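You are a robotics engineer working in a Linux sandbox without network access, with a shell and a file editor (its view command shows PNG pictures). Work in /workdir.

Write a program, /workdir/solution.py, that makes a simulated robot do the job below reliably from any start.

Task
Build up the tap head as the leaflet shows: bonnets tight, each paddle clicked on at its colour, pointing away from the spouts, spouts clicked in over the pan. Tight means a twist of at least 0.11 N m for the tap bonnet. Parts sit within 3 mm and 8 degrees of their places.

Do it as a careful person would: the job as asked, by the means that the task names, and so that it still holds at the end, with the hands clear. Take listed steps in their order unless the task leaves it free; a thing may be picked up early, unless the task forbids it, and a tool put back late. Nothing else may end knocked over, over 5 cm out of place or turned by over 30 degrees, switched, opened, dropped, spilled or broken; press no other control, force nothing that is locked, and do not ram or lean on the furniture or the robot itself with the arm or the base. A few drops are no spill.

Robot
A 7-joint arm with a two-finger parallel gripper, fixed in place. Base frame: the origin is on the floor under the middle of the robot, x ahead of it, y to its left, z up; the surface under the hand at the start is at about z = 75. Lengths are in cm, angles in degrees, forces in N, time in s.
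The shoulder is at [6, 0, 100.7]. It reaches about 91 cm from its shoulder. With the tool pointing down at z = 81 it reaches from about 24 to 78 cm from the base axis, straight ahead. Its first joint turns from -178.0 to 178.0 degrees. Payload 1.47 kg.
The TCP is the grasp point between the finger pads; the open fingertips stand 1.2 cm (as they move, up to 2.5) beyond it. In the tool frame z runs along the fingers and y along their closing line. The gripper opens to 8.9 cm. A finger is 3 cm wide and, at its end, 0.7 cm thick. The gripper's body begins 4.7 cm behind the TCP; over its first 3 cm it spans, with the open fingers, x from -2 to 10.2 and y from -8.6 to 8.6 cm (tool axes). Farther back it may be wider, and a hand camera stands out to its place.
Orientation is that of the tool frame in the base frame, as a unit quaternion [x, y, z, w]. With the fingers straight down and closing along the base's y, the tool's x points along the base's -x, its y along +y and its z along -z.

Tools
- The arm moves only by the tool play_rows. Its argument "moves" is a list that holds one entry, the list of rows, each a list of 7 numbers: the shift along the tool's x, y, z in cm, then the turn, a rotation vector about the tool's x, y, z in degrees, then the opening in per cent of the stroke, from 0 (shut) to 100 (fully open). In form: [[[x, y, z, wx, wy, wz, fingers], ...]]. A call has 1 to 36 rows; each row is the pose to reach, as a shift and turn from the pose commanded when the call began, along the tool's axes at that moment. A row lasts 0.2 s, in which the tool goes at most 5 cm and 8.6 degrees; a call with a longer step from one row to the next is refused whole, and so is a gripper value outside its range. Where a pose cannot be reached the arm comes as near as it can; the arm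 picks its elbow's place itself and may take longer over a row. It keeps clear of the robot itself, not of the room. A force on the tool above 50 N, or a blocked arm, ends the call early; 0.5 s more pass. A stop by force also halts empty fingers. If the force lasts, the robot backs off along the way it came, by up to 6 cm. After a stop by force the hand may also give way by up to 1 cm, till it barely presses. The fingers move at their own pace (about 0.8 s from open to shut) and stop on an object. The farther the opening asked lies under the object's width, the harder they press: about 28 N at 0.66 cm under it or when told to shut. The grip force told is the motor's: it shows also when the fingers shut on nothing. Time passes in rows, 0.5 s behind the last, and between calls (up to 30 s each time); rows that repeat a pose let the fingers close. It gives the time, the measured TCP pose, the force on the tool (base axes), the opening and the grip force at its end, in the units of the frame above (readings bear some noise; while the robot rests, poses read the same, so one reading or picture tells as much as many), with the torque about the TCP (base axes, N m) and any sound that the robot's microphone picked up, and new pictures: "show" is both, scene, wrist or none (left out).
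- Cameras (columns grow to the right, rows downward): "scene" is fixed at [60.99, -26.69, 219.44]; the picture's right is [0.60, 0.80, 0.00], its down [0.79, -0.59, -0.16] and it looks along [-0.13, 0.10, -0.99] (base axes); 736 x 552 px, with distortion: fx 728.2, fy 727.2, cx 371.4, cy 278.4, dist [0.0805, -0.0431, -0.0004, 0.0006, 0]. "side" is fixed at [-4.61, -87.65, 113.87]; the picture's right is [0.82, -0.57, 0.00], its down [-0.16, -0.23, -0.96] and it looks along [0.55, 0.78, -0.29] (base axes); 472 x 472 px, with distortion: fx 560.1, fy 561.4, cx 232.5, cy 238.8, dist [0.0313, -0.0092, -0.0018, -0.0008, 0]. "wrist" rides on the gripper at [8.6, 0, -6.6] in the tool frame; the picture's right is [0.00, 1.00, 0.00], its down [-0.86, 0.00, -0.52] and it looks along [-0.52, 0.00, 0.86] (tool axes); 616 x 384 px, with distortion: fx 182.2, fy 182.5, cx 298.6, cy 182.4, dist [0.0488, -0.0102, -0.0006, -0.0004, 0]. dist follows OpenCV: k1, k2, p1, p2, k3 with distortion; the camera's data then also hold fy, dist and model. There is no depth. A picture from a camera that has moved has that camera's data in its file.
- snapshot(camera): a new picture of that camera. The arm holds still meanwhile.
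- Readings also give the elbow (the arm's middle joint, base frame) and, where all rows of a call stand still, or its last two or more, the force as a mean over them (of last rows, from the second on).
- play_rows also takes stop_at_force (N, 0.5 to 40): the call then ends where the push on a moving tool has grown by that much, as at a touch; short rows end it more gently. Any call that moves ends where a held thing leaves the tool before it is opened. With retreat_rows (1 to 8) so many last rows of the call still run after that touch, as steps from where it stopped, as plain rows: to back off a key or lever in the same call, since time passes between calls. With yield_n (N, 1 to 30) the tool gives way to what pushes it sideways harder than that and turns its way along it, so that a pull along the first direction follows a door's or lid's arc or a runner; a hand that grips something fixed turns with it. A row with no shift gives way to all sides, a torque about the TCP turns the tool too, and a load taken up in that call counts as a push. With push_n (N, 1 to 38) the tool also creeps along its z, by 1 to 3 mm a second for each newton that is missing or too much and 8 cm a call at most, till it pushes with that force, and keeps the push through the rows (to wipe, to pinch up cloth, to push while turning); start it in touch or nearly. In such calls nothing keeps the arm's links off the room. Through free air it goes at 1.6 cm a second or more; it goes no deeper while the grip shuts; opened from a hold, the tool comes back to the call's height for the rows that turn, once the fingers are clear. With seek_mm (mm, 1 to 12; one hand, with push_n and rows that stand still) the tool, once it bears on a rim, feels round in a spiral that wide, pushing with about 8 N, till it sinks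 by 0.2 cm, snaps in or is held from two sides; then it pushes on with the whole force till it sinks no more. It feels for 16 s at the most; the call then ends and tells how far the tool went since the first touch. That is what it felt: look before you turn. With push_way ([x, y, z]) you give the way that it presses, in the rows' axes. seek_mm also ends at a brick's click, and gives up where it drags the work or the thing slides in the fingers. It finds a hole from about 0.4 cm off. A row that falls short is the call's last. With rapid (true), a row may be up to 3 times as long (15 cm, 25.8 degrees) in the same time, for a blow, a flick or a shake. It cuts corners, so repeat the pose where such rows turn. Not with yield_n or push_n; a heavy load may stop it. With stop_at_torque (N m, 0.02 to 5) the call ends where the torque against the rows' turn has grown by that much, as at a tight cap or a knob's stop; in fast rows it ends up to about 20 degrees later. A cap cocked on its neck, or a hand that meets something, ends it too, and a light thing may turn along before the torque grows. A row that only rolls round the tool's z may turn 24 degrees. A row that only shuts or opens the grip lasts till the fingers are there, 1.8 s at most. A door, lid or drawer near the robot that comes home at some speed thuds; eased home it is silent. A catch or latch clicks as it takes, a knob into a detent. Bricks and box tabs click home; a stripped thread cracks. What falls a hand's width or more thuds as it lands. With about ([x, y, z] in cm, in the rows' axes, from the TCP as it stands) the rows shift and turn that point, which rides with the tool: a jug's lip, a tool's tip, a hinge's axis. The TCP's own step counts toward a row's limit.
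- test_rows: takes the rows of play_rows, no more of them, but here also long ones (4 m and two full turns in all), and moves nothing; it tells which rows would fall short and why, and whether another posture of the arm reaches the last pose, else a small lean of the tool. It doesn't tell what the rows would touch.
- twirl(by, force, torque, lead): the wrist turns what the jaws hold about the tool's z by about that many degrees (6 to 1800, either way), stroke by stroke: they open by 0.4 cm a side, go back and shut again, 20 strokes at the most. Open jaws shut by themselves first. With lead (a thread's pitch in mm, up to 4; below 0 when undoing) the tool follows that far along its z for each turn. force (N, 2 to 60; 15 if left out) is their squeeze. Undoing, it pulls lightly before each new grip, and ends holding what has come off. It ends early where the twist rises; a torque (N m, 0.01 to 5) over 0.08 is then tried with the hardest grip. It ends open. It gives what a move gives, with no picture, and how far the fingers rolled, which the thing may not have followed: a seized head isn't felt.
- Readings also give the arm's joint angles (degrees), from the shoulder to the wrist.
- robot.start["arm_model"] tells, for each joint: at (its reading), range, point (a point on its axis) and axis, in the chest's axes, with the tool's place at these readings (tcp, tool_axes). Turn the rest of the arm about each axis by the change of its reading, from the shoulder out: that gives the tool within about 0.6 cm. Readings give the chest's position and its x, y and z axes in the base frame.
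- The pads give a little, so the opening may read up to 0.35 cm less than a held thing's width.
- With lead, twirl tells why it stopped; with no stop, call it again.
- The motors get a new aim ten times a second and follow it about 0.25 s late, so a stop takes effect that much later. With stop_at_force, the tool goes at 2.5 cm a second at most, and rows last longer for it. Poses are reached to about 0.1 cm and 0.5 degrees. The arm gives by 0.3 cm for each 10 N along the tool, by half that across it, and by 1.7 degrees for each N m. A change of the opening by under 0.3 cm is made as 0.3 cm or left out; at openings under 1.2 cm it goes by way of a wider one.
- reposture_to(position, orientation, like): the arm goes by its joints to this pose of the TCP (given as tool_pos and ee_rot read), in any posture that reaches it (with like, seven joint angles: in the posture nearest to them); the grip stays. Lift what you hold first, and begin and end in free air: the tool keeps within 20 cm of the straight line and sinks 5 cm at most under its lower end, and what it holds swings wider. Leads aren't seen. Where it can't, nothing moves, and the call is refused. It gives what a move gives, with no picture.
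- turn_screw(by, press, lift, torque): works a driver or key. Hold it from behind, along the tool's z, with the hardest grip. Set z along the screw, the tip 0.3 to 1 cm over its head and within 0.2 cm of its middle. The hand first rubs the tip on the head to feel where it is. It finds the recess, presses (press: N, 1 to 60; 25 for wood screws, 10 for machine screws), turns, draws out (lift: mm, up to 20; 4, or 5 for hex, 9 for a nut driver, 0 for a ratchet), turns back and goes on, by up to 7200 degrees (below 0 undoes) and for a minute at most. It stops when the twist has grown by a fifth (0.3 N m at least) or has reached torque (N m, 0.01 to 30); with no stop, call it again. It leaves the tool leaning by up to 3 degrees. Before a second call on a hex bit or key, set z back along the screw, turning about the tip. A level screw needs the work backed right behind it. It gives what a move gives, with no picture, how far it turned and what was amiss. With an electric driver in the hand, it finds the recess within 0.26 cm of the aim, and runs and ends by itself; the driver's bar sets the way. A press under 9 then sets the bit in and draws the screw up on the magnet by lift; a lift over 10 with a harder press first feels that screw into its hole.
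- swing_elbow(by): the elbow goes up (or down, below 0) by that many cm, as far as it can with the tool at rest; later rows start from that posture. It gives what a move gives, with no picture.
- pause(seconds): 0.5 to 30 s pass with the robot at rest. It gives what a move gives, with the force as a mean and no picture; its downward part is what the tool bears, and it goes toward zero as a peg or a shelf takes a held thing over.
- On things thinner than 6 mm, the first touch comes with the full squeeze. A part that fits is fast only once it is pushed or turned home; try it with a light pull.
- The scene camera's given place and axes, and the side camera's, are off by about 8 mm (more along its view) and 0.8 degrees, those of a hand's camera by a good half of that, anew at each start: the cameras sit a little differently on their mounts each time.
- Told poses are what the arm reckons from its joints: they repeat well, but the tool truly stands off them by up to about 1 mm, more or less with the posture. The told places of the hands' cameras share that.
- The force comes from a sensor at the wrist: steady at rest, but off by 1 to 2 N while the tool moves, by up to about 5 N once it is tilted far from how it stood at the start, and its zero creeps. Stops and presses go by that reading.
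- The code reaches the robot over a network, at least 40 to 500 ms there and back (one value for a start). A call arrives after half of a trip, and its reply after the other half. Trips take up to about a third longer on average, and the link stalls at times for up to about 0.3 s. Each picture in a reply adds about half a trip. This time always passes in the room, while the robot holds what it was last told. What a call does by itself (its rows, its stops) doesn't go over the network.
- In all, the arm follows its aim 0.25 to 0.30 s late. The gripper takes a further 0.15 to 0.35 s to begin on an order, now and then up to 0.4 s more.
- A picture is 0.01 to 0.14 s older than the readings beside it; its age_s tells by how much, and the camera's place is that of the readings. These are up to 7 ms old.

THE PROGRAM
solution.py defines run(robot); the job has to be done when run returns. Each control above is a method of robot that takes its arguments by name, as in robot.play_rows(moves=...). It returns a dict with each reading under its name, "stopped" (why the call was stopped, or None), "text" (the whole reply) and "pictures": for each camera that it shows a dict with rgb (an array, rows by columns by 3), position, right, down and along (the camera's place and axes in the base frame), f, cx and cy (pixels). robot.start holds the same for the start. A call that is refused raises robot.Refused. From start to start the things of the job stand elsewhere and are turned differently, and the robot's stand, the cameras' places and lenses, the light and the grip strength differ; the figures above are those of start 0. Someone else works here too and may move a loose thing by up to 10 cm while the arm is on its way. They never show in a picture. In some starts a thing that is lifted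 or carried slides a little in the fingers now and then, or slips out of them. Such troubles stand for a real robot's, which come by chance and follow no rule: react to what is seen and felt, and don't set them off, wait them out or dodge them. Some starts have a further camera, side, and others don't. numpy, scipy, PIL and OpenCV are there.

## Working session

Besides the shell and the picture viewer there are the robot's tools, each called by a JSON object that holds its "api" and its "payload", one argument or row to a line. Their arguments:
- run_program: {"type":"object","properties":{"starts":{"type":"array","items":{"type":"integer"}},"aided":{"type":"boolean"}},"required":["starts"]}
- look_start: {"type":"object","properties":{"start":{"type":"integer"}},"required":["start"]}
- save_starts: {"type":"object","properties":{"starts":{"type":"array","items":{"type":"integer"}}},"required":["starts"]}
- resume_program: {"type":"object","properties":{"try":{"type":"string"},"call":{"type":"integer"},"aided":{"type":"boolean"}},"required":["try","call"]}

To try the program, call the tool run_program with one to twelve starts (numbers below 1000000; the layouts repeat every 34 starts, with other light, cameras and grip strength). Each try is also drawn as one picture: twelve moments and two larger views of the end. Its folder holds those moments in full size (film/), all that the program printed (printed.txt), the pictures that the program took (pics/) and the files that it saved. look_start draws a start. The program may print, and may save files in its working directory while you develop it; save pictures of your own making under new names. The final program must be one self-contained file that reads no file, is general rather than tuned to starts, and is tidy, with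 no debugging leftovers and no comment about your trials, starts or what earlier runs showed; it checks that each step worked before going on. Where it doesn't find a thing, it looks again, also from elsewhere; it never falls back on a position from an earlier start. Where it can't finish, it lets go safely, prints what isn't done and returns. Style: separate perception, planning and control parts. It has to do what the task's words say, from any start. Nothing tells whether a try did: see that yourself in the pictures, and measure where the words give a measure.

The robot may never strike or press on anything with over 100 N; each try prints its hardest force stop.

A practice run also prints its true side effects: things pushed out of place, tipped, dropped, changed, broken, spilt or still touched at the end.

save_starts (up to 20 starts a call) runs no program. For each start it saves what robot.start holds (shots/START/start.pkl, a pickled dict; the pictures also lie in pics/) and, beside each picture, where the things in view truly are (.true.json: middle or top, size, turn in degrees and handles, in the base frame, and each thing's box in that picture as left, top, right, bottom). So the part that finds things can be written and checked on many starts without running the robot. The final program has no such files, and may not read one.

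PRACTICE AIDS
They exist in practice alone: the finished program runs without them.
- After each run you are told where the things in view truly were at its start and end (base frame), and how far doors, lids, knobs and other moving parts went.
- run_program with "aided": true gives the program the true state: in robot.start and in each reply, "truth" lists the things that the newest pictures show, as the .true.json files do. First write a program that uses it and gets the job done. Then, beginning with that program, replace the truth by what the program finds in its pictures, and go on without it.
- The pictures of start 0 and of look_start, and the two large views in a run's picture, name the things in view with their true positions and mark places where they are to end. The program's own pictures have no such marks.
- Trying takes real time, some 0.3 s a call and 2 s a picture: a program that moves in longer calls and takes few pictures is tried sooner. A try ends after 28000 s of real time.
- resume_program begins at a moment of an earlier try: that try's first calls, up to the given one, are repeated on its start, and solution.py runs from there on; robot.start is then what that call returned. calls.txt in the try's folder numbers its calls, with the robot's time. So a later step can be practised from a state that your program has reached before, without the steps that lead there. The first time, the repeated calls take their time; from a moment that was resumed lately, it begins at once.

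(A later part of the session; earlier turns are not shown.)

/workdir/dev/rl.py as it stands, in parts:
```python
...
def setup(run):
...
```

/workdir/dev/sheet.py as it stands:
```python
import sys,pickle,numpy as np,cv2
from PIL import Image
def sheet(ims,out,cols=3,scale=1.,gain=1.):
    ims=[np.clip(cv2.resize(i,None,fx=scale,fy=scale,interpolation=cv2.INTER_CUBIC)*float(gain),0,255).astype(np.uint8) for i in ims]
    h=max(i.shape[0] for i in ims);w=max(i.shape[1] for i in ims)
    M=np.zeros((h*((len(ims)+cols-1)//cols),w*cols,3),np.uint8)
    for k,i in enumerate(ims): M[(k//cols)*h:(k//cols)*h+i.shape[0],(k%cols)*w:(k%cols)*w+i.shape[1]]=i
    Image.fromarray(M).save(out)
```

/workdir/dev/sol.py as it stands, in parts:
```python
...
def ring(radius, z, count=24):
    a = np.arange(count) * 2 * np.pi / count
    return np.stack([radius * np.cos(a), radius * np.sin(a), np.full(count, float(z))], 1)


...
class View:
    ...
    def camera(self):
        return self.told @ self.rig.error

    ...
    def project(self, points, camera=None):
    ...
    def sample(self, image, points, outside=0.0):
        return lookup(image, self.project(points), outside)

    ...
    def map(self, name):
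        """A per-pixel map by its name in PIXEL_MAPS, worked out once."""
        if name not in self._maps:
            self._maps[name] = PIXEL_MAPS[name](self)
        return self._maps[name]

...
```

```bash
cd /workdir && cat src/30_bench.py
```

```text
# =============================================================================
# Perception: what lies on the bench
# =============================================================================

def disc(width):
    return cv2.getStructuringElement(cv2.MORPH_ELLIPSE, (width, width))


def stamp(shape, outlines, grow=0):
    image = np.zeros(shape, np.uint8)
    for points in outlines:
        cv2.fillConvexPoly(image, cv2.convexHull(np.round(points * 16).astype(np.int32)), 1, shift=4)
    return cv2.dilate(image, disc(2 * grow + 1))


def blobs(mask):
    """The (column, row) cells of each connected patch of a mask."""
    count, labels = cv2.connectedComponents(mask.astype(np.uint8))
    cells = np.argwhere(labels)
    return [cells[labels[tuple(cells.T)] == k, ::-1] for k in range(1, count)]


def steepness(view, points):
    rays = view.camera.p - points
    return rays[..., 2] / np.linalg.norm(rays, axis=-1)


def best_views(views, points, count=4):
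    """The views that show some points best: whole, near and from above."""
    def worth(view):
        middle = points.mean(0)
        shown = (view.sample(view.map("open"), points) > 0.99).mean()
        return shown ** 2 * max(steepness(view, middle) - 0.45, 0) / np.linalg.norm(view.camera.p - middle)

    return [view for view in sorted(views, key=worth, reverse=True)[:count] if worth(view) > 0]


class Grid:
    """Square cells over the station, laid out along the head's axes."""
    STEP = 0.2
    HALF = np.array([36.0, 62.0])
    SHAPE = tuple(2 * round(half / 0.2) + 1 for half in HALF)

    def __init__(self, head):
        self.frame = head.spot(-5, 0, 0)

    def cells(self, points):
        """(column, row) of some points."""
        return ((self.frame.local(points)[..., :2] + self.HALF) / self.STEP)[..., ::-1]

    def place(self, cell, yaw=0.0):
        return self.frame @ Pose.flat(*(np.asarray(cell)[::-1] * self.STEP - self.HALF), 0.0, yaw)

    def cover(self, solids, grow=0.0):
        return stamp(self.SHAPE, [self.cells(solid) for solid in solids], round(grow / self.STEP)) > 0


class Ground(Grid):
    """The footprints of all things: the cells where no good view sees wood. What is explained gets erased."""

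    def __init__(self, views, head):
        super().__init__(head)
        self.views = views
        points = plane_grid(self.frame.raised(0.8), *self.HALF, self.STEP)
        worth = np.array([view.sample(view.map("open"), points) * steepness(view, points) for view in views], np.float32)
        order = np.argsort(-worth, 0)[:4]
        self.usable = np.take_along_axis(worth, order, 0) > 0.5
        self.shares = [np.nonzero((order == k) & self.usable) for k in range(len(views))]
        self.pixels = [view.project(points[share[1:]]).astype(np.float32) for view, share in zip(views, self.shares)]
        self.hidden = ~self.usable

        self.solid, self.dark = (self.layers(name, 1.0).min(0) for name in ("solid", "dark"))
        self.shine = np.nan_to_num(np.sort(self.layers("shine", np.nan), 0)[1])
        self.colour = colour_masks(self.layers("tint", [0.0, 0.0])[0])
        floor = (self.solid > 0.5).mean(1) > 0.9
        self.bench = np.convolve(floor, np.ones(7), "same")[:, None] == 0
        self.solid *= self.bench * ~tape_cells(self.colour["yellow"] & (self.solid > 0.3))

    def layers(self, name, unseen):
        """A pixel map as each cell's best views show it."""
        layers = np.full(self.usable.shape + np.shape(unseen), unseen, np.float32)
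        for view, share, pixels in zip(self.views, self.shares, self.pixels):
            layers[share] = lookup(PIXEL_MAPS[name](view), pixels)
        return layers

    def erase(self, solids):
        for view, share, pixels in zip(self.views, self.shares, self.pixels):
            self.hidden[share] |= lookup(view.paint(solids, 2), pixels) > 0
        self.solid[self.hidden.all(0) & self.usable[0] | self.cover(solids, 0.3)] = 0.0

    def heights(self):
        """How high the things not yet explained may be: low in front, and as steep as a leaflet at the back.

        Off the bench there is a token height, so that nothing gets set down there.
        """
        footprints = cv2.morphologyEx(((self.solid > 0.5) & self.usable[0]).astype(np.uint8), cv2.MORPH_OPEN, disc(9))
        back = np.arange(self.SHAPE[0]) * self.STEP - self.HALF[0] - 7.0
        return np.where(self.bench, footprints * np.clip(1.75 * back, 5.0, 27.0)[:, None], 0.25).astype(np.float32)

    def matches(self, kind, evidence):
        """The poses at which a long thing's footprint stands out, the best first."""
        evidence = cv2.morphologyEx(evidence, cv2.MORPH_CLOSE, disc(5))[::2, ::2]
        scores = []
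        for yaw in range(0, 180, 3):
            inside = stamp((73, 73), [(kind.solids[0] @ about_z(yaw).T)[:, 1::-1] * 0.95 / (2 * self.STEP) + 36])
            band = cv2.dilate(inside, disc(7)) - cv2.dilate(inside, disc(3))
            scores.append(cv2.filter2D(evidence, -1, inside / inside.sum() - band / band.sum()))
        best = np.max(scores, 0) * (np.abs(np.arange(evidence.shape[1]) * 2 * self.STEP - self.HALF[1]) < STATION_HALF_WIDTH - 4)
        while best.max() > 0.45:
            column, row = cv2.minMaxLoc(best)[3]
            yield self.place((2 * column, 2 * row), 3 * np.argmax([score[row, column] for score in scores]))
            cv2.circle(best, (column, row), 8, 0.0, -1)

    def patches(self, colour, smallest, largest):
        """The middle of each footprint of a colour and an area, turned along its length."""
        mask = cv2.morphologyEx(self.solid * self.colour[colour], cv2.MORPH_CLOSE, disc(5))
        found = []
        for cells in blobs(cv2.blur(mask, (3, 3)) > 0.35):
            if smallest < len(cells) * self.STEP ** 2 < largest:
                along = np.linalg.svd(cells - cells.mean(0), full_matrices=False)[2][0]
                found.append(self.place(cells.mean(0), heading(along[::-1])))
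        return found

    def glints(self, barred):
        """(strength, place) of small spots that shine like chrome, outside of some barred cells."""
        lines = np.maximum(*(cv2.morphologyEx(self.shine, cv2.MORPH_OPEN, np.ones(shape, np.uint8))
                             for shape in ((1, 17), (17, 1))))
        spots = cv2.GaussianBlur(self.shine - lines, (0, 0), 2.2)
        peaks = (spots == cv2.dilate(spots, disc(13))) & (spots > 0.03) & self.bench & ~barred
        return [(float(spots[row, column]), self.place((column, row))) for row, column in np.argwhere(peaks)]


def tape_cells(yellow):
    """The cells of long yellow lines, but for those on which something yellow lies."""
    yellow = yellow.astype(np.uint8)
    runs = cv2.blur(cv2.dilate(yellow, np.ones((1, 3), np.uint8)).astype(np.float32), (1, 61)) > 0.8
    lines = cv2.dilate(runs.astype(np.uint8), np.ones((81, 3), np.uint8))
    beside = cv2.morphologyEx(yellow * (1 - lines), cv2.MORPH_OPEN, np.ones((3, 2), np.uint8))
    return (yellow * lines * (1 - cv2.dilate(beside, np.ones((1, 21), np.uint8)))) > 0


def colour_masks(tint):
    u, v = np.moveaxis(tint, -1, 0)
    return {"red": v > 1.5, "orange": (v > 0.25) & (v <= 1.5), "yellow": (u > 1.2) & (v < -0.1),
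            "blue": u < -0.9, "grey": (u > -0.9) & (u < 1.2) & (np.abs(v) <= 0.25)}


def settle(kind, guesses, views, shift=0.5, spin=8.0):
    """The thing at the best of some guessed poses, after fitting."""
    best = Thing(kind, guesses[0])
    for guess in guesses:
        thing = Thing(kind, guess)
        seen = best_views(views, np.vstack(thing.solids)[::3])
        if seen:
            thing.pose, thing.support = fit_outline(kind, guess, seen, on_bench(kind, thing.upright, shift, spin))
            best = max(best, thing, key=lambda t: t.support)
    return best


def hole_shows(pose, views):
    """How surely, from 0 to 1, some views show a dark hole in the middle of a paddle hub's face at a pose."""
    depths = [0.0]
    centres = plane_grid(pose, 0.3, 0.3, 0.1).reshape(-1, 1, 3)
    for view in views:
        facing = unit(view.camera.p - pose.p) @ pose.R[:, 2]
        if facing > 0.3 and (view.sample(view.map("open"), pose.at(ring(1.1, 0))) > 0.99).all():
            hole, rim = (view.sample(view.map("light"), centres + ring(r, 0, 12) @ pose.R.T) for r in (0.14, 0.68))
            depths.append((1 - hole.mean(1) / (np.sort(rim, 1)[:, 1] + 1)).max())
    return float(ramp(np.max(depths), 0.15, 0.4))


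def hub_clue(thing, views):
    """What speaks for a paddle's pose besides its outline: the hole in its hub is on the underside."""
    if thing.kind is not PADDLE:
        return 0.0
    under, top = thing.pose @ Pose(np.zeros(3), turn([180, 0, 0])), thing.pose @ Pose.flat(0, 0, 1.85)
    return 0.2 * (hole_shows(under, views) - hole_shows(top, views)) + 0.05 * thing.upright


def find_paddle(spot, views):
    """The paddle, lying in any way, whose footprint has its middle and its length at a spot."""
    near, turned = best_views(views, spot.p[None]), [spot, spot @ Pose.flat(0, 0, 0, 180)]
    return max((settle(PADDLE, [PADDLE.laid(rest, place) for place in turned], views, 0.8, 15.0)
                for rest in range(len(PADDLE.rests))), key=lambda paddle: paddle.support + hub_clue(paddle, near))


def find_plunger(spot, views):
    """The plunger, standing or lying, whose cup is at a spot."""
    lying = [spot @ Pose.flat(0, 0, 0, yaw) @ PLUNGER.rests[1].shifted([0, 0.5, 0]) for yaw in range(0, 360, 20)]
    return settle(PLUNGER, [spot] + lying, views, 0.5, 12.0)


def find_leaflet(ground):
    """The leaflet, in slices: it leans back at 60 degrees from its front edge."""
    solid = cv2.morphologyEx((ground.solid > 0.5).astype(np.uint8), cv2.MORPH_CLOSE, disc(7))
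    solid = cv2.morphologyEx(solid, cv2.MORPH_OPEN, np.ones((33, 33), np.uint8))
    columns = np.abs(np.arange(Grid.SHAPE[1]) * Grid.STEP - Grid.HALF[1]) < STATION_HALF_WIDTH - 2
    cells = max(blobs(solid * columns * (np.arange(Grid.SHAPE[0]) > Grid.SHAPE[0] // 2)[:, None]), key=len, default=[])
    if len(cells) * Grid.STEP ** 2 < 300:
        return []
    front = np.array([(c, cells[cells[:, 0] == c, 1].min()) for c in np.unique(cells[:, 0])])
    dy, dx, *middle = cv2.fitLine(front[10:-10].astype(np.float32), cv2.DIST_WELSCH, 0, 0.01, 0.01).ravel()
    edge = ground.place(middle, heading([dx * np.sign(dy), abs(dy)]) - 90)
    spread = edge.local([ground.place(cell).p for cell in cells[::7]])
    sides = spread[spread[:, 0] < 7, 1]
    slices = [box((x, 22.0), (sides.min() - 0.2, sides.max() + 0.2), (0, 1.75 * (x + 0.6))) for x in np.arange(0, 15, 0.5)]
    return [Thing(Kind("leaflet", slices, []), edge)]


def find_long_things(ground, wanted):
    """The pan and the grille, if they are still loose, and the two dark holders."""
    things = []
    for kinds in ((PAN,), (RACK, PEG_PLATE), (RACK, PEG_PLATE), (GRILLE,)):
        kinds = [kind for kind in kinds if kind in wanted and kind not in [thing.kind for thing in things]]
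        if kinds:
            evidence = {PAN: ground.solid * (1 - ground.dark), GRILLE: np.maximum(ground.solid, ground.dark * ground.bench)}
            for guess in islice(ground.matches(kinds[0], evidence.get(kinds[0], ground.solid)), 3):
                thing = max((settle(kind, [guess], ground.views, 0.8, 3.0) for kind in kinds), key=lambda t: t.support)
                if thing.support > 0.3:
                    things.append(thing)
                    ground.erase(thing.solids)
                    ground.dark[ground.cover(thing.solids, 1.0)] = 0.0
                    break
    return things


def find_spouts(rack, views):
    """The spouts that stand in a rack."""
    found = []
    for hole in RACK_HOLES:
        guesses = [rack.pose @ Pose.flat(0, hole, RACK_FLOOR, yaw) @ SPOUT_LEAN for yaw in range(0, 360, 10)]
        seen = best_views(views, guesses[0].p + ring(4, 7, 8), 6)
        shine = [np.mean([view.sample(view.map("shine"), pose.at(ARCH[1:-1])) for view in seen]) for pose in guesses]
        pose, support = fit_outline(SPOUT, guesses[int(np.argmax(shine))], seen, [(np.zeros(3), 8 * UP)])
        if support > 0.22:
            found.append(Thing(SPOUT, pose, support=support))
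    return found


def floor_height(points, things, carriers=(TAP_HEAD, PEG_PLATE, RACK, GRILLE), inset=0.0):
    """The level that a part at each of some places must be resting on."""
    tops = BENCH_Z
    for thing in things:
        if thing.kind in carriers and thing.upright:
            spots = thing.pose.local(points)[..., :2]
            for solid in thing.kind.solids:
                over = ((solid.min(0)[:2] + inset < spots) & (spots < solid.max(0)[:2] - inset)).all(-1)
                tops = np.maximum(tops, over * (thing.pose.p[2] + solid[:, 2].max()))
    return tops


def find_springs(ground, things):
    """Whatever shines like a spring. Only a close look tells for sure, and whether it stands or lies."""
    head = things[0]
    barred = [solid for thing in things[1:] if thing.kind is not PEG_PLATE for solid in thing.solids]
    barred += [head.pose.at(solid) for solid in (BLOCK, LUGS, POCKET[0])]
    footprints = cv2.blur(ground.solid, (5, 5))
    found = []
    for strength, spot in ground.glints(ground.cover(barred, 0.3)):
        floor = floor_height(spot.p, things)
        if floor > BENCH_Z or lookup(footprints, ground.cells(spot.p[None]))[0] > 0.4:
            spring = settle(SPRING, [spot.at_height(floor)], ground.views)
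            found.append(replace(spring, support=spring.support + strength))
    return [spring for spring in found if spring.support > 0.24]


@dataclass
class Stock:
    """What is known to be on the bench."""
    head: Head
    fixed: list                                  # the tap head and what has been fitted to it
    loose: list = field(default_factory=list)
    unknown: np.ndarray = None                   # heights of all else, on the Grid
    letdowns: list = field(default_factory=list)     # (kind, place) where a part was not found or not got hold of
    botched: list = field(default_factory=list)      # (hold, tool pose) of each grasp that failed
    missing: list = field(default_factory=list)      # dropped parts, each where it was last known to be
    album: list = field(default_factory=list)        # (view, the things as they were then)

    @property
    def things(self):
        return self.fixed + self.loose

    @property
    def racks(self):
        return [thing for thing in self.loose if thing.kind is RACK]

    def beyond_tape(self, pose):
        return abs(self.head.pose.local(pose.p)[1]) - STATION_HALF_WIDTH

    def forget_near(self, part, reach):
        """Strikes the loose and the missing parts of its kind off that were thought to lie where a part is."""
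        self.loose, self.missing = ([thing for thing in things if thing.kind is not part.kind
                                     or np.linalg.norm(thing.middle - part.middle) > reach]
                                    for things in (self.loose, self.missing))

    def remember(self, views):
        for view, _ in self.album:
            view.forget()
        things = [replace(thing) for thing in self.things]
        self.album += [(view, things) for view in views]

    def changes_since(self, things):
        """The solids of what is known to have come or gone since there were some things."""
        return [solid for some, others in ((things, self.things), (self.things, things)) for thing in some
                if not any(other.kind.name == thing.kind.name and np.linalg.norm(other.pose.p - thing.pose.p) < 0.7
                           for other in others) for solid in thing.solids]

    def pictures_of(self, part, shun, roomy):
        """From the album before a part was taken, four pictures that would show it well now and can be taken again."""
        reach = 4 + part.kind.size + 6 * (part.searches % 4)
        spots = plane_grid(Pose.flat(*part.middle[:2], floor_height(part.middle, self.things) + 1), reach, reach, reach / 4)
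        ranked = []
        for view, things in self.album[:part.taken_after]:
            telling = view.sample(view.map("open") * (1 - view.paint(self.changes_since(things), 2)), spots)
            distance = max(np.linalg.norm(view.camera.p - spots, axis=-1).mean(), 16)
            ranked.append(((telling * steepness(view, spots)).mean() ** 2 / distance / (1 + shun.count(view)), view, things))
            view.forget()
        chosen = []
        for _, view, things in sorted(ranked, key=lambda entry: -entry[0]):
            if all(np.linalg.norm(view.camera.p - other.camera.p) > 7 for other, _ in chosen) and roomy(view.tool):
                chosen.append((view, things))
        return chosen[:4]

    def doubt(self, thing):
        """Notes a letdown. A part that a look round might not find again counts as missing."""
        self.letdowns.append((thing.kind, thing.middle))
        if (thing.witnesses or thing.kind is SPOUT and thing.taken_after) and thing in self.loose:
            self.loose.remove(thing)
            self.missing.append(thing)

    def doubts(self, thing):
        """How often a part of this kind was looked or reached for at this place in vain."""
        return sum(kind is thing.kind and np.linalg.norm(place - thing.middle) < 0.8 for kind, place in self.letdowns)

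    def botches(self, hold, pose):
        """How often a hold has failed with the jaws much as they are at a pose."""
        return sum(other is hold and np.linalg.norm(tool.p - pose.p) < 2.5 and abs(tool.R[:, 1] @ pose.R[:, 1]) > 0.9
                   for other, tool in self.botched)

    def promise(self, thing):
        """How good a choice a thing is.

        A dropped part comes first, but a spout that lies on the bench waits till the rack has room to stand it up in.
        Things beyond the tape rather belong to others, and a rack tips least if its middle spout is the last to go.
        """
        waits = thing.kind is SPOUT and thing.top < BENCH_Z + 2
        balances = thing.kind is SPOUT and any(np.linalg.norm(rack.pose.p - thing.pose.p) < 2 for rack in self.racks)
        return (thing.support + 0.8 * bool(thing.witnesses) - 1.2 * waits - 0.3 * (not thing.upright) - 0.25 * balances
                - 0.5 * self.doubts(thing) - 0.06 * max(self.beyond_tape(thing.pose) + 2, 0))

    def update(self, views):
        """Finds all things in and near the station anew."""
        ground = Ground(views, self.head)
        self.loose = [thing for thing in self.loose if thing.witnesses]
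        ground.erase([solid for thing in self.things for solid in thing.solids])
        for leaflet in find_leaflet(ground):
            self.loose.append(leaflet)
            ground.erase(leaflet.solids[::6])
        self.loose += find_long_things(ground, {PAN, GRILLE, RACK, PEG_PLATE} - {thing.kind for thing in self.fixed})
        for spout in [spout for rack in self.racks for spout in find_spouts(rack, views)]:
            self.forget_near(spout, 1.5)
            self.loose.append(spout)

        def keep(thing, least, colour=""):
            if thing.support > least and self.beyond_tape(thing.pose) < 10:
                self.loose.append(replace(thing, colour=colour))
                ground.erase(thing.solids)

        for colour in COLOURS:
            for spot in ground.patches(colour, 2.0, 20.0):
                keep(find_paddle(spot, views), 0.42, colour)
        for spot in ground.patches("orange", 0.4, 4.0):
            keep(find_plunger(spot, views), 0.32)
        for spot in ground.patches("grey", 4.0, 12.0):
            keep(settle(BONNET, [spot], views), 0.4)
        for spring in find_springs(ground, self.things):
            keep(spring, 0.0)
        self.unknown = ground.heights()
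        self.remember(views)

    def check_springs(self, view, area, half_x, half_y):
        """Replaces the springs guessed on a patch by those that a close view shows there. Gives these."""
        found = springs_in(view, area, half_x, half_y, partial(floor_height, things=self.things))
        for guess in [thing for thing in self.loose if thing.kind is SPRING]:
            if any(np.linalg.norm(guess.middle - spring.middle) < 1.25 for spring in found):
                self.loose.remove(guess)
            elif (np.abs(area.local(guess.middle)[:2]) < [half_x, half_y]).all():
                self.loose.remove(guess)
                self.doubt(guess)
        self.loose += found
        return found

    def refit(self, thing, views, shift):
        """Fits a loose part's pose to close views. Gives how well the last of them bears it out."""
        if thing.witnesses:
            thing.pose = fit_stray(thing, views + thing.witnesses, self.things, 0.3).pose
            return max(support_of(thing, view) for view in views)
        elif thing.kind is SPRING:
            if len(views) == 1:
                middle = thing.middle
                found = self.check_springs(views[0], Pose.flat(*middle[:2], middle[2] - 0.7), shift, shift)
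                if not found:
                    return 0.0
                nearest = min(found, key=lambda spring: np.linalg.norm(spring.middle - middle))
                thing.pose, thing.support = nearest.pose, nearest.support
                self.loose[self.loose.index(nearest)] = thing
                return thing.support
        elif thing.kind is GRILLE and thing.bottom > BENCH_Z + 0.5:
            seen = match_shading(thing, views[0], 0.2)
            thing.pose = seen.pose
            return seen.support
        elif thing.kind is SPOUT:
            rack = min(self.racks, key=lambda t: np.linalg.norm(t.pose.p - thing.pose.p))
            hole = rack.pose.inverse() @ thing.pose
            rack.pose, _ = fit_outline(RACK, rack.pose, views, on_bench(RACK, True, shift, 3.0))
            thing.pose, _ = fit_outline(SPOUT, rack.pose @ hole, views, [(np.zeros(3), 8 * UP)])
        else:
            spin = 3.0 if thing.kind in (PAN, GRILLE) else 10.0
            thing.pose, _ = fit_outline(thing.kind, thing.pose, views, on_bench(thing.kind, thing.upright, shift, spin))
        thing.support = support_of(thing, views[-1])
        return thing.support
```

```bash
cd /workdir && cat src/33_stray.py src/25_fit.py; cat runs/0*/out.txt | grep -E "took grille" | awk '{print $4,$5,$6}' | sort | uniq -c
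```

```text
# =============================================================================
# Perception: a part that has been dropped, by what it changes in pictures that are taken again
# =============================================================================

UNSURE = 0.25                                    # what a pixel counts for where a change would not show


def change_map(old, new, level, explained):
    """From 0 to 1, how much each pixel differs between two pictures from one place, but for some solids."""
    rows, columns = new.rgb.shape[:2]
    pixels = np.stack(np.meshgrid(np.linspace(0, columns - 1, columns // 4), np.linspace(0, rows - 1, rows // 4)), -1)
    moves = old.project(new.on_level(pixels, level)).reshape(pixels.shape) - pixels
    pixels = np.stack(np.meshgrid(np.arange(columns), np.arange(rows)), -1) + cv2.resize(moves, (columns, rows))
    before, after = (np.log(cv2.GaussianBlur(rgb, (0, 0), 0.8) + 0.15 * new.map("level"))
                     for rgb in (lookup(old.rgb, pixels), new.rgb))
    shade = cv2.medianBlur(np.clip(128 + 100 * (after - before), 0, 255).astype(np.uint8), 61)
    after = after - (shade.astype(np.float32) - 128) / 100
    near = np.ones((3, 3), np.uint8)
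    outside = np.maximum(after - cv2.dilate(before, near), cv2.erode(before, near) - after).max(-1)
    change = cv2.morphologyEx(ramp(outside, 0.05, 0.2), cv2.MORPH_CLOSE, disc(5))
    shown = (new.map("open") * lookup(old.map("open"), pixels) > 0.99) & (new.paint(explained, 2) == 0)
    return np.where(shown, change, UNSURE).astype(np.float32)


def likely_poses(kind, views, changes, around, spread, things):
    """(cover, pose), the best first, in which a part near some place would cover what has changed in all views."""
    def cover(points, blur):
        return np.mean([view.sample(cv2.GaussianBlur(change, (0, 0), blur), points, UNSURE)
                        for view, change in zip(views, changes)], 0)

    def scores(middles, turns, blur):
        points = middles[:, None] + np.einsum("nij,kj->nki", turns.as_matrix(), body)
        gaps = points[..., 2] - lookup(floors, (points - places[0, 0])[..., 1::-1] / 0.4, BENCH_Z)
        sunk, afloat = np.clip(-gaps - 0.2, 0, 1), np.clip(gaps.min(1) - 0.5, 0, 2)
        return (cover(points, blur) - sunk).mean(1) - 0.15 * sunk.max(1) - 0.05 * afloat

    rng = np.random.default_rng(0)
    body = skin(kind.solids, 0.4)
    middle = body.mean(0)
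    body = rng.choice(body - middle, 60)
    places = plane_grid(Pose.flat(*around), 2.5 * spread + 4, 2.5 * spread + 4, 0.4)
    places[..., 2] = floors = floor_height(places, things).astype(np.float32)
    cells = np.vstack([places.reshape(-1, 3) + height * UP for height in (0.5, 1.3, 2.1, 3.0, 4.0)])
    odds = cover(cells, 1.5) ** 8 * np.exp(-np.linalg.norm((cells - around)[:, :2], axis=1) / spread) + 1e-12
    tilts = Rotation.from_rotvec(rng.normal(0, 2.0 if kind.falls else 0.15, (12000, 3)))
    turns = tilts * Rotation.from_rotvec(rng.uniform(0, 2 * np.pi, (len(tilts), 1)) * UP)
    middles = rng.choice(cells, len(turns), p=odds / odds.sum()) - turns.apply(rng.choice(body, len(turns)))
    best = np.argsort(-scores(middles, turns, 4.0))[:120]
    spin = 1 / np.linalg.norm(body, axis=1).max()
    for size in np.geomspace(1.0, 0.08, 14):
        best = np.repeat(best, 30)
        steps = rng.normal(0, size, (2, len(best), 3)) * (np.arange(len(best)) % 30 > 0)[:, None]
        middles, turns = middles[best] + 0.5 * steps[0], Rotation.from_rotvec(spin * steps[1]) * turns[best]
        worth = scores(middles, turns, 1 + 3 * size)
        best = worth.reshape(-1, 30).argmax(1) + np.arange(0, len(worth), 30)
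    return [(float(worth[k]), Pose(middles[k] - turns[k].apply(middle), turns[k].as_matrix()))
            for k in sorted(best, key=lambda k: -worth[k])]


def lodged(thing, things):
    """A part lowered and tilted till it rests on what is under it. What stands much higher is rather beside it."""
    own, pose = skin(thing.kind.solids, 0.9), thing.pose
    for most in (0.3, 0.2, 0.05):
        points = pose.at(own)
        middle = points.mean(0)
        rises = floor_height(points, things, {other.kind for other in things}, 0.2) - points[:, 2]
        rises = np.where(rises > 1.3, BENCH_Z - points[:, 2], rises)
        levers = np.c_[np.ones(len(own)), np.cross(points - middle, UP)[:, :2]]
        rise, *tilt = linprog([1, 0, 0], -levers, -rises, bounds=[(None, None)] + [(-most, most)] * 2).x
        spin = turn(np.degrees([*tilt, 0]))
        pose = Pose(middle + rise * UP + spin @ (pose.p - middle), spin @ pose.R)
    return pose


def fit_stray(thing, views, things, shift):
    """A part that may lie in any way, fitted to some views. A pose in which it would rest gets the benefit of the doubt."""
    kind, others = thing.kind, [other for other in things if other is not thing]
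    free, resting = replace(thing), replace(thing)
    free.pose, free.support = fit_outline(kind, thing.pose, views, in_space(thing, shift), 3)
    if kind in (PAN, GRILLE):
        free.pose, _ = fit_outline(kind, free.pose, views, [(3.0 * free.pose.R[:, 1], np.zeros(3))])
        free.pose, free.support = fit_outline(kind, free.pose, views, in_space(free, shift), 3)
    resting.pose = free.pose
    for size in (1.0, 0.3):
        resting.pose = lodged(resting, others)
        resting.pose, resting.support = fit_outline(kind, resting.pose, views, on_bench(kind, False, 0.5 * size, 8 * size))
    free.support *= 0.9
    best = max(free, resting, key=lambda stray: stray.support)
    if kind.round:
        best.pose = best.pose @ Pose.flat(0, 0, 0, heading(best.pose.R[2]) - 90)
    return best


def find_dropped(part, views, changes, things):
    """A part that fell from where it was last known to be, as it most likely lies now."""
    def worth(thing):
        points = skin(thing.solids, 0.5)
        cover = np.mean([view.sample(change, points, UNSURE) for view, change in zip(views, changes)])
        return thing.support + 0.5 * cover + hub_clue(thing, views)

    points = skin(part.solids, 1.0)
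    guesses = [part.pose.raised((floor_height(points, things) - points[:, 2]).max())]
    marks = np.vstack(part.kind.solids)[::3] * ([0, 0, 1] if part.kind.round else 1)
    solid = [thing for thing in things if not (thing.kind is GRILLE and part.kind is PLUNGER)]      # a stem fits a slot
    for cover, pose in likely_poses(part.kind, views, changes, part.middle, 14 if part.searches else 9, solid):
        if cover > 0.45 and all(np.abs(pose.at(marks) - other.at(marks)).max() > 0.7 for other in guesses):
            guesses.append(pose)
    return max((fit_stray(replace(part, pose=pose, witnesses=views), views, things, 0.5) for pose in guesses[:12]), key=worth)


# =============================================================================
# Perception: fitting a thing's outline to pictures
# =============================================================================

def outline(view, solids):
    """Points on the outline of some convex solids that a view shows, and their outward pixel directions."""
    eye = view.camera.p

    def flatten(points):
        return (points[:, :2] - eye[:2]) / np.maximum(eye[2] - points[:, 2:], 0.5) * view.focal[0]

    hulls = [solid[cv2.convexHull(flatten(solid).astype(np.float32), returnPoints=False)[:, 0]] for solid in solids]
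    points, normals = [], []
    for hull in hulls:
        loop = np.vstack([hull, hull[:1]])
        lengths = np.r_[0, np.cumsum(np.linalg.norm(np.diff(flatten(loop), axis=0), axis=1))]
        marks = np.arange(0.7, lengths[-1] - 0.1, 1.5)
        here, ahead = (np.stack([np.interp(m, lengths, c) for c in loop.T], 1) for m in (marks, marks + 0.1))
        bare = np.ones(len(here), bool)
        for other in hulls:
            if other is not hull:
                corners = flatten(other)
                sides = np.roll(corners, -1, 0) - corners
                inward = sides[:, ::-1] * [-1, 1] / (np.linalg.norm(sides, axis=1, keepdims=True) + 1e-9)
                bare &= (flatten(here) @ inward.T - (corners * inward).sum(1)).min(1) < -0.3
        along = view.project(ahead) - view.project(here)
        points.append(here[bare])
        normals.append((along[:, ::-1] * [-1, 1] / (np.linalg.norm(along, axis=1, keepdims=True) + 1e-9))[bare])
    points, normals = np.vstack(points), np.vstack(normals)
    pixels = view.project(points)
    shown = np.all([lookup(view.map("open"), pixels + t * normals) > 0.99 for t in (-2, 3)], 0)
    return points[shown], normals[shown]


def edge_profiles(view, pixels, normals, offsets):
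    """How much each offset along each normal looks like an edge; changes of hue count most."""
    inner, outer = (lookup(view.rgb, pixels[:, None] + normals[:, None] * (offsets + shift)[:, None])
                    for shift in (-0.9, 0.9))
    grey = (inner - outer).mean(-1, keepdims=True)
    contrast = np.linalg.norm(inner - outer - grey, axis=-1) + 0.3 * np.abs(grey[..., 0])
    return np.tanh(contrast / (0.25 * view.map("level")))


def fit_outline(kind, pose, views, freedoms, rounds=2):
    """Moves a pose till the thing's outline lies on edges. Gives the pose and how well edges bear it out.

    Each freedom is (shift, turn) in the base frame: the farthest that the pose may be off in that way.
    """
    def moved(pose, amounts):
        shift, spin = np.tensordot(amounts, freedoms, 1)
        return Pose(pose.p + shift, turn(spin) @ pose.R)

    freedoms = np.array(freedoms, float)
    count, support = len(freedoms), 0.0
    if count < 4:
        lattice, sizes = np.array(list(product(np.linspace(-1, 1, 9), repeat=count))), (1.0, 0.3, 0.09)
    else:
        lattice, sizes = np.random.default_rng(0).uniform(-1, 1, (1500, count)), np.geomspace(0.7, 0.07, 6)
        lattice[0] = 0.0
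    for _ in range(rounds):
        seen = []
        for view in views:
            points, normals = map(np.vstack, zip(*(outline(view, [pose.at(s) for s in group]) for group in kind.looks)))
            pixels, own = view.project(points), pose.local(points)
            slopes = [((view.project(moved(pose, 0.1 * e).at(own)) - pixels) * normals).sum(1) * 10 for e in np.eye(count)]
            seen.append((view, pixels, normals, np.array(slopes).T))
        slopes = np.vstack([s[3] for s in seen])
        if len(slopes) < 10:
            return pose, 0.0
        reach = np.ceil(1.4 * np.abs(slopes).sum(1).max())
        offsets = np.arange(-reach, reach + 0.1, 0.25)
        edges = np.vstack([edge_profiles(*s[:3], offsets) for s in seen if len(s[1])]).astype(np.float32)
        amounts = np.zeros(count)
        for size in sizes:
            blur = max(2.4, size * np.percentile(np.abs(slopes), 90) * 0.7)
            smooth = cv2.GaussianBlur(edges, (0, 0), blur, sigmaY=1e-3)
            trials = amounts + size * lattice
            columns = np.clip(np.round((trials @ slopes.T + reach) * 4).astype(int), 0, len(offsets) - 1)
            scores = smooth[np.arange(len(slopes)), columns].mean(1)
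            best = np.argmax(scores - 0.005 * (trials ** 2).sum(1))
            amounts, support = trials[best], float(scores[best])
        pose, freedoms = moved(pose, amounts), freedoms * 0.4
    return pose, support


def on_bench(kind, upright, shift, spin):
    """The freedoms of a thing that rests on something level."""
    still = np.zeros(3)
    ways = [([shift, 0, 0], still), ([0, shift, 0], still)]
    return ways if kind.round and upright else ways + [(still, spin * UP)]


def in_space(thing, shift):
    """The freedoms of a thing that may lie in any way; it turns about its middle."""
    lever = thing.middle - thing.pose.p
    angle = shift / np.linalg.norm(np.vstack(thing.solids) - thing.middle, axis=1).max()
    return [(shift * axis, np.zeros(3)) for axis in np.eye(3)] \
        + [(np.cross(lever, angle * axis), np.degrees(angle * axis)) for axis in np.eye(3)]


def support_of(thing, view):
    """How well a view bears out a thing's pose. A long thing's ends must show as well as its sides."""
    pose, support = fit_outline(thing.kind, thing.pose, [view], on_bench(thing.kind, True, 0.08, 0.3), 1)
    if thing.kind in (PAN, GRILLE):
        points, normals = outline(view, [pose.at(solid) for solid in thing.kind.looks[0]])
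        ends = np.abs(pose.local(points)[:, 0]) < thing.kind.looks[0][0][:, 0].max() - 0.3
        if ends.sum() > 8:
            edges = edge_profiles(view, view.project(points[ends]), normals[ends], np.arange(-1.0, 1.1, 0.5))
            print("   ends", round(support, 2), round(float(edges.mean(0).max()), 2))  # DEV
            return min(support, float(edges.mean(0).max()))
    return support


      1 0 0 0.0
      5 0 0 0.39
      5 0 0 0.4
     26 0 0 0.59
     11 0 0 0.6
      9 0 0 0.61
      1 0 0.0 17.7
      1 0 0.59 21.5
      1 0 0.59 23.0
      1 0 0.59 23.8
      1 0 0.59 26.7
      1 0 0.59 26.8
      3 0 0.59 26.9
      2 0 0.59 27.0
      2 0 0.59 27.2
      1 0 0.59 27.3
      1 0 0.59 27.5
      2 0 0.59 27.7
      1 0 0.59 27.8
      1 0 0.6 22.2
      1 0 0.6 25.0
      1 0 0.6 25.2
      1 0 0.6 26.7
      1 0 0.6 27.0
      2 0 0.6 27.1
      5 0 0.6 27.2
      2 0 0.6 27.3
      1 0 0.6 27.4
      1 0 0.6 27.6
      1 0 0.6 27.7
      1 0 0.61 24.7
      1 0 0.61 24.9
      1 0 0.61 25.4
      1 0 0.61 26.7
      1 0 0.61 26.9
      1 0 0.61 27.0
      1 0 0.61 27.1
      1 0 0.61 27.3
      1 0 0.61 27.4
      1 0 0.61 27.5
      2 0 0.61 27.7
      1 0.59 23.0 [
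      1 0.59 25.3 [
      1 0.59 26.7 [
      1 0.59 26.8 [
      1 0.59 27.0 [
      1 0.59 27.1 [
      1 0.59 27.3 [
      1 0.6 21.5 [
      1 0.6 21.8 [39.
      1 0.6 22.9 [
      1 0.6 25.8 [
      1 0.6 27.0 [
      1 0.6 27.3 [
      1 0.6 27.6 [
      2 0.61 26.9 [
      1 0.61 27.1 [
      2 0.61 27.2 [
      1 0.61 27.3 [
      1 0.61 27.4 [
      1 0.61 27.5 [
```

```bash
cd /workdir && cat > dev/t_a.py <<'E'
from rl import *
ims=[]
def crops(run,name,cond,n=4,half=30,scale=5):
    log,vs,rig,head=setup(run); out=[]
    c=[]
    for v in vs:
        for t in v.truth or []:
            if name in t['name'] and cond(t):
                p=np.array(t['centre'])
                if (v.sample(v.map('open'),p+ring(1.2,0.5,6))>.99).all(): c.append((np.linalg.norm(v.camera.p-p),v,p,t))
    c.sort(key=lambda e:e[0]); last=[]
    for d,v,p,t in c:
        if all(np.linalg.norm(v.camera.p-q)>3 for q in last):
            last.append(v.camera.p)
            cc=v.project(p).round().astype(int)
            M=np.array([[scale,0,-(cc[0]-half)*scale],[0,scale,-(cc[1]-half)*scale]],float)
            out.append(np.clip(cv2.warpAffine(v.rgb,M,(2*half*scale,2*half*scale),flags=cv2.INTER_CUBIC)*1.3,0,255).astype(np.uint8))
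            if len(out)==n: break
    while len(out)<n: out.append(np.zeros_like(out[0]))
    return np.hstack(out)
rows=[crops('034_start219','bonnet',lambda t:t['tilt']>170 and t['centre'][2]<77,5),
crops('034_start222','bonnet',lambda t:t['tilt']>170 and t['centre'][2]<77,5),
crops('034_start220','bonnet',lambda t:80<t['tilt']<100,5),
crops('034_start220','bonnet',lambda t:t['tilt']<10 and t['centre'][2]<77,5)]
cv2.imwrite('v/a.png',np.vstack(rows)[...,::-1])
E
dev/py dev/t_a.py
```

```text
(no output)
```

View /workdir/v/a.png

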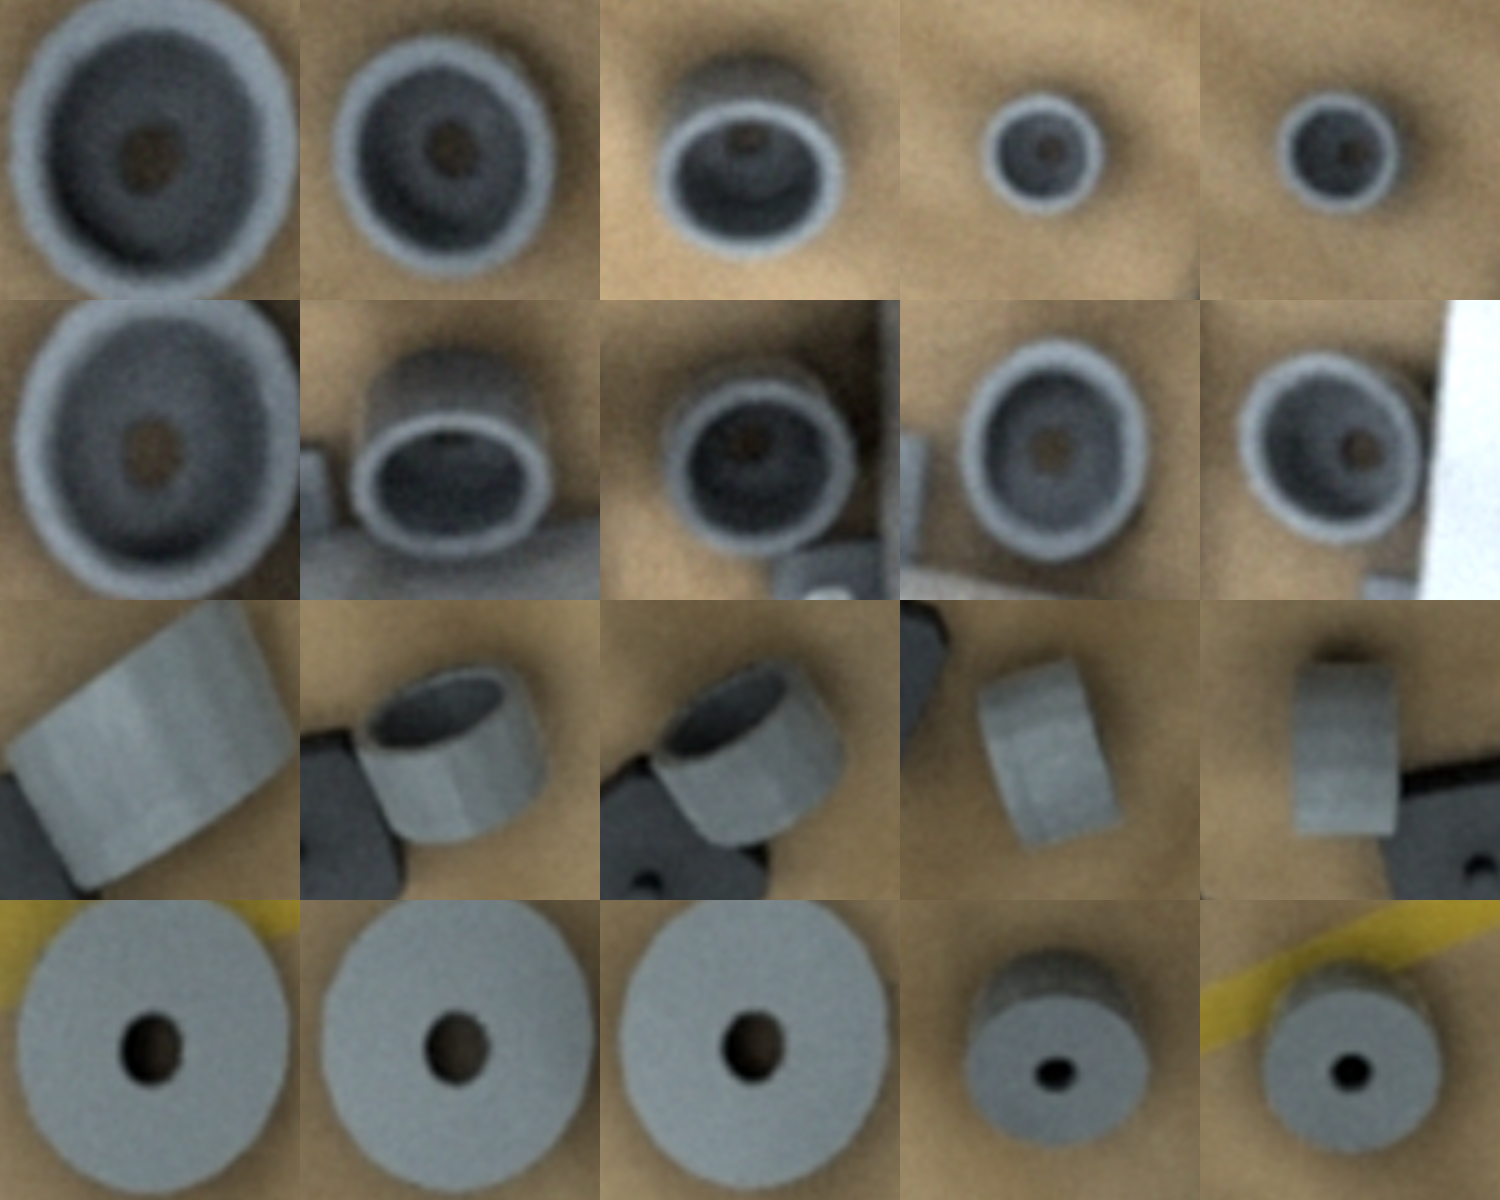

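```bash
cd /workdir && for w in grille bonnet pan; do echo "== $w"; for f in runs/0*/out.txt; do grep -m1 "traced $w" $f | sed "s|^|${f:5:12} |" | cut -c1-150; done; done; cat > dev/t_a.py <<'E'
from rl import *
log,vs,rig,head=setup('034_start217')
t=[t for v in vs if v.i==129 for t in v.truth if 'grille' in t['name']][0]; print(t)
c=np.array(t['centre'])
near=[v for v in vs if 95<v.i<134]
near=sorted(near,key=lambda v:np.linalg.norm(v.camera.p-c))
out=[]
for v in near:
    if (v.sample(v.map('open'),c+ring(3,0,6))>.99).all() and len(out)<6:
        cc=v.project(c).round().astype(int); s=3.2
        M=np.array([[s,0,-(cc[0]-115)*s],[0,s,-(cc[1]-50)*s]],float)
        out.append(np.clip(cv2.warpAffine(v.rgb,M,(736,320),flags=cv2.INTER_CUBIC)*1.8,0,255).astype(np.uint8)); print(v.i,v.camera.p.round(1))
cv2.imwrite('v/a.png',np.vstack([np.hstack(out[k:k+2]) for k in (0,2,4)])[...,::-1])
E
dev/py dev/t_a.py
```

```text
== grille
026_start166 [87]   traced grille [53. -9. 89.] -> (array([ 52.4, -11. ,  77.8]), 161, 0.28) true ([52.3, -11.1, 77.6], 6)
026_start172 [87]   traced grille [42.  5. 81.] -> (array([38.9,  3.5, 78.2]), 63, 0.37) true ([39.7, 4.0, 77.1], 19)
026_start175 [135]   traced grille [38. 40. 78.] -> None true ([38.4, 39.9, 78.1], 1)
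027_start182 [91]   traced grille [43.  2. 81.] -> (array([44.3,  2.5, 78.1]), 20, 0.34) true ([44.7, 2.5, 78.5], 21)
027_start183 [84]   traced grille [42. 31. 82.] -> (array([41.6, 29.3, 77.1]), 15, 0.16) true ([43.7, 19.8, 76.6], 0)
027_start185 [138]   traced grille [45.  1. 78.] -> (array([45.5,  0.9, 79.3]), 0, 0.24) true ([45.5, 1.0, 77.6], 0)
031_start210 [106]   traced grille [ 37. -10.  82.] -> (array([ 36.7, -11.6,  76.6]), 0, 0.16) true ([34.3, -11.3, 76.6], 0)
031_start211 [164]   traced grille [46. -4. 79.] -> (array([45.5, -3.9, 78. ]), 8, 0.34) true ([45.8, -4.3, 77.8], 6)
034_start217 [105]   traced grille [43. 30. 82.] -> (array([39.2, 28.8, 76.9]), 0, 0.48) true ([39.2, 28.7, 76.6], 180)
034_start221 [94]   traced grille [43. 29. 81.] -> (array([38.9, 26.3, 76.6]), 0, 0.42) true ([39.2, 26.4, 76.6], 180)
== bonnet
026_start172 [393]   traced bonnet [47. 40. 90.] -> (array([61.9, 40.4, 75.8]), 1, 0.64) true ([61.9, 40.3, 75.9], 0)
026_start174 [366]   traced bonnet [47. 25. 90.] -> (array([45.8, 26.9, 76.9]), 0, 0.48) true ([45.8, 27.0, 76.9], 0)
034_start216 [387]   traced bonnet [63. 12. 90.] -> (array([61.9,  3.4, 75.9]), 0, 0.57) true ([61.9, 3.2, 75.9], 0)
034_start219 [429]   traced bonnet [52. 20. 90.] -> (array([54.9, 30.2, 75.9]), 0, 0.48) true ([55.0, 30.2, 75.9], 180)
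034_start220 [529]   traced bonnet [52. 31. 90.] -> (array([55.7, 42.5, 76.6]), 90, 0.38) true ([55.7, 42.5, 76.6], 90)
034_start222 [432]   traced bonnet [54. 16. 90.] -> (array([54.1, 16.9, 75.9]), 0, 0.4) true ([54.1, 16.9, 75.9], 180)
== pan
025_start173 [67]   traced pan [32. 20. 83.] -> None true ([31.6, 19.3, 76.0], 0)
026_start171 [71]   traced pan [35. 21. 83.] -> (array([35.3, 20.6, 76.8]), 13, 0.34) true ([35.2, 20.2, 76.9], 13)
026_start173 [71]   traced pan [41. 11. 83.] -> (array([39.9, 12.9, 76.2]), 4, 0.32) true ([39.9, 12.7, 76.7], 15)
026_start174 [91]   traced pan [40.  7. 83.] -> (array([37.4,  6.8, 77.1]), 74, 0.41) true ([39.4, 7.6, 77.2], 0)
026_start175 [70]   traced pan [38. 40. 81.] -> None true ([38.5, 39.4, 77.2], 0)
027_start178 [75]   traced pan [35. 33. 83.] -> (array([35.8, 33.2, 77. ]), 2, 0.46) true ([35.8, 33.3, 77.2], 0)
027_start180 [71]   traced pan [43. 17. 83.] -> (array([39.3, 17.9, 77.8]), 45, 0.4) true ([38.9, 17.9, 77.8], 90)
027_start184 [145]   traced pan [40. -4. 81.] -> (array([40.3, -4.2, 76.6]), 0, 0.44) true ([40.4, -4.1, 76.6], 0)
028_start186 [73]   traced pan [45. 16. 78.] -> (array([45.2, 16. , 76.6]), 0, 0.44) true ([45.3, 15.9, 76.6], 0)
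028_start188 [67]   traced pan [35. 24. 81.] -> (array([35. , 23.6, 76. ]), 0, 0.61) true ([35.1, 23.6, 76.0], 0)
028_start191 [209]   traced pan [45. 11. 77.] -> (array([45.1, 11.4, 77.1]), 3, 0.42) true ([45.3, 11.2, 77.3], 3)
032_start189 [91]   traced pan [ 40. -10.  82.] -> (array([39.6, -9.7, 76. ]), 0, 0.61) true ([39.7, -9.7, 76.0], 0)
034_start216 [78]   traced pan [33. 17. 83.] -> (array([32.1, 17.8, 76. ]), 0, 0.26) true ([31.1, 17.9, 76.0], 0)
034_start219 [94]   traced pan [36. 16. 83.] -> (array([36.3, 16.3, 76. ]), 0, 0.47) true ([36.3, 16.4, 76.0], 0)
034_start222 [85]   traced pan [42. 12. 83.] -> (array([41.4, 12.9, 77.1]), 17, 0.36) true ([41.4, 12.8, 77.3], 18)
034_start223 [108]   traced pan [ 40. -15.  83.] -> (array([ 39.4, -15.5,  76.5]), 2, 0.51) true ([39.5, -15.4, 76.6], 3)
{'name': 'drip grille', 'centre': [39.2, 28.7, 76.6], 'size': [23.1, 4.7, 3.2], 'yaw': 146.0, 'tilt': 180, 'foot_top_z': [75.0, 78.2]}
129 [39.9 29.1 94.1]
132 [44.6 36.4 92.1]
105 [45.3 41.5 98.5]
119 [ 41.6  23.7 102.5]
103 [ 35.   36.1 102.4]
101 [ 50.   20.6 102.5]
```

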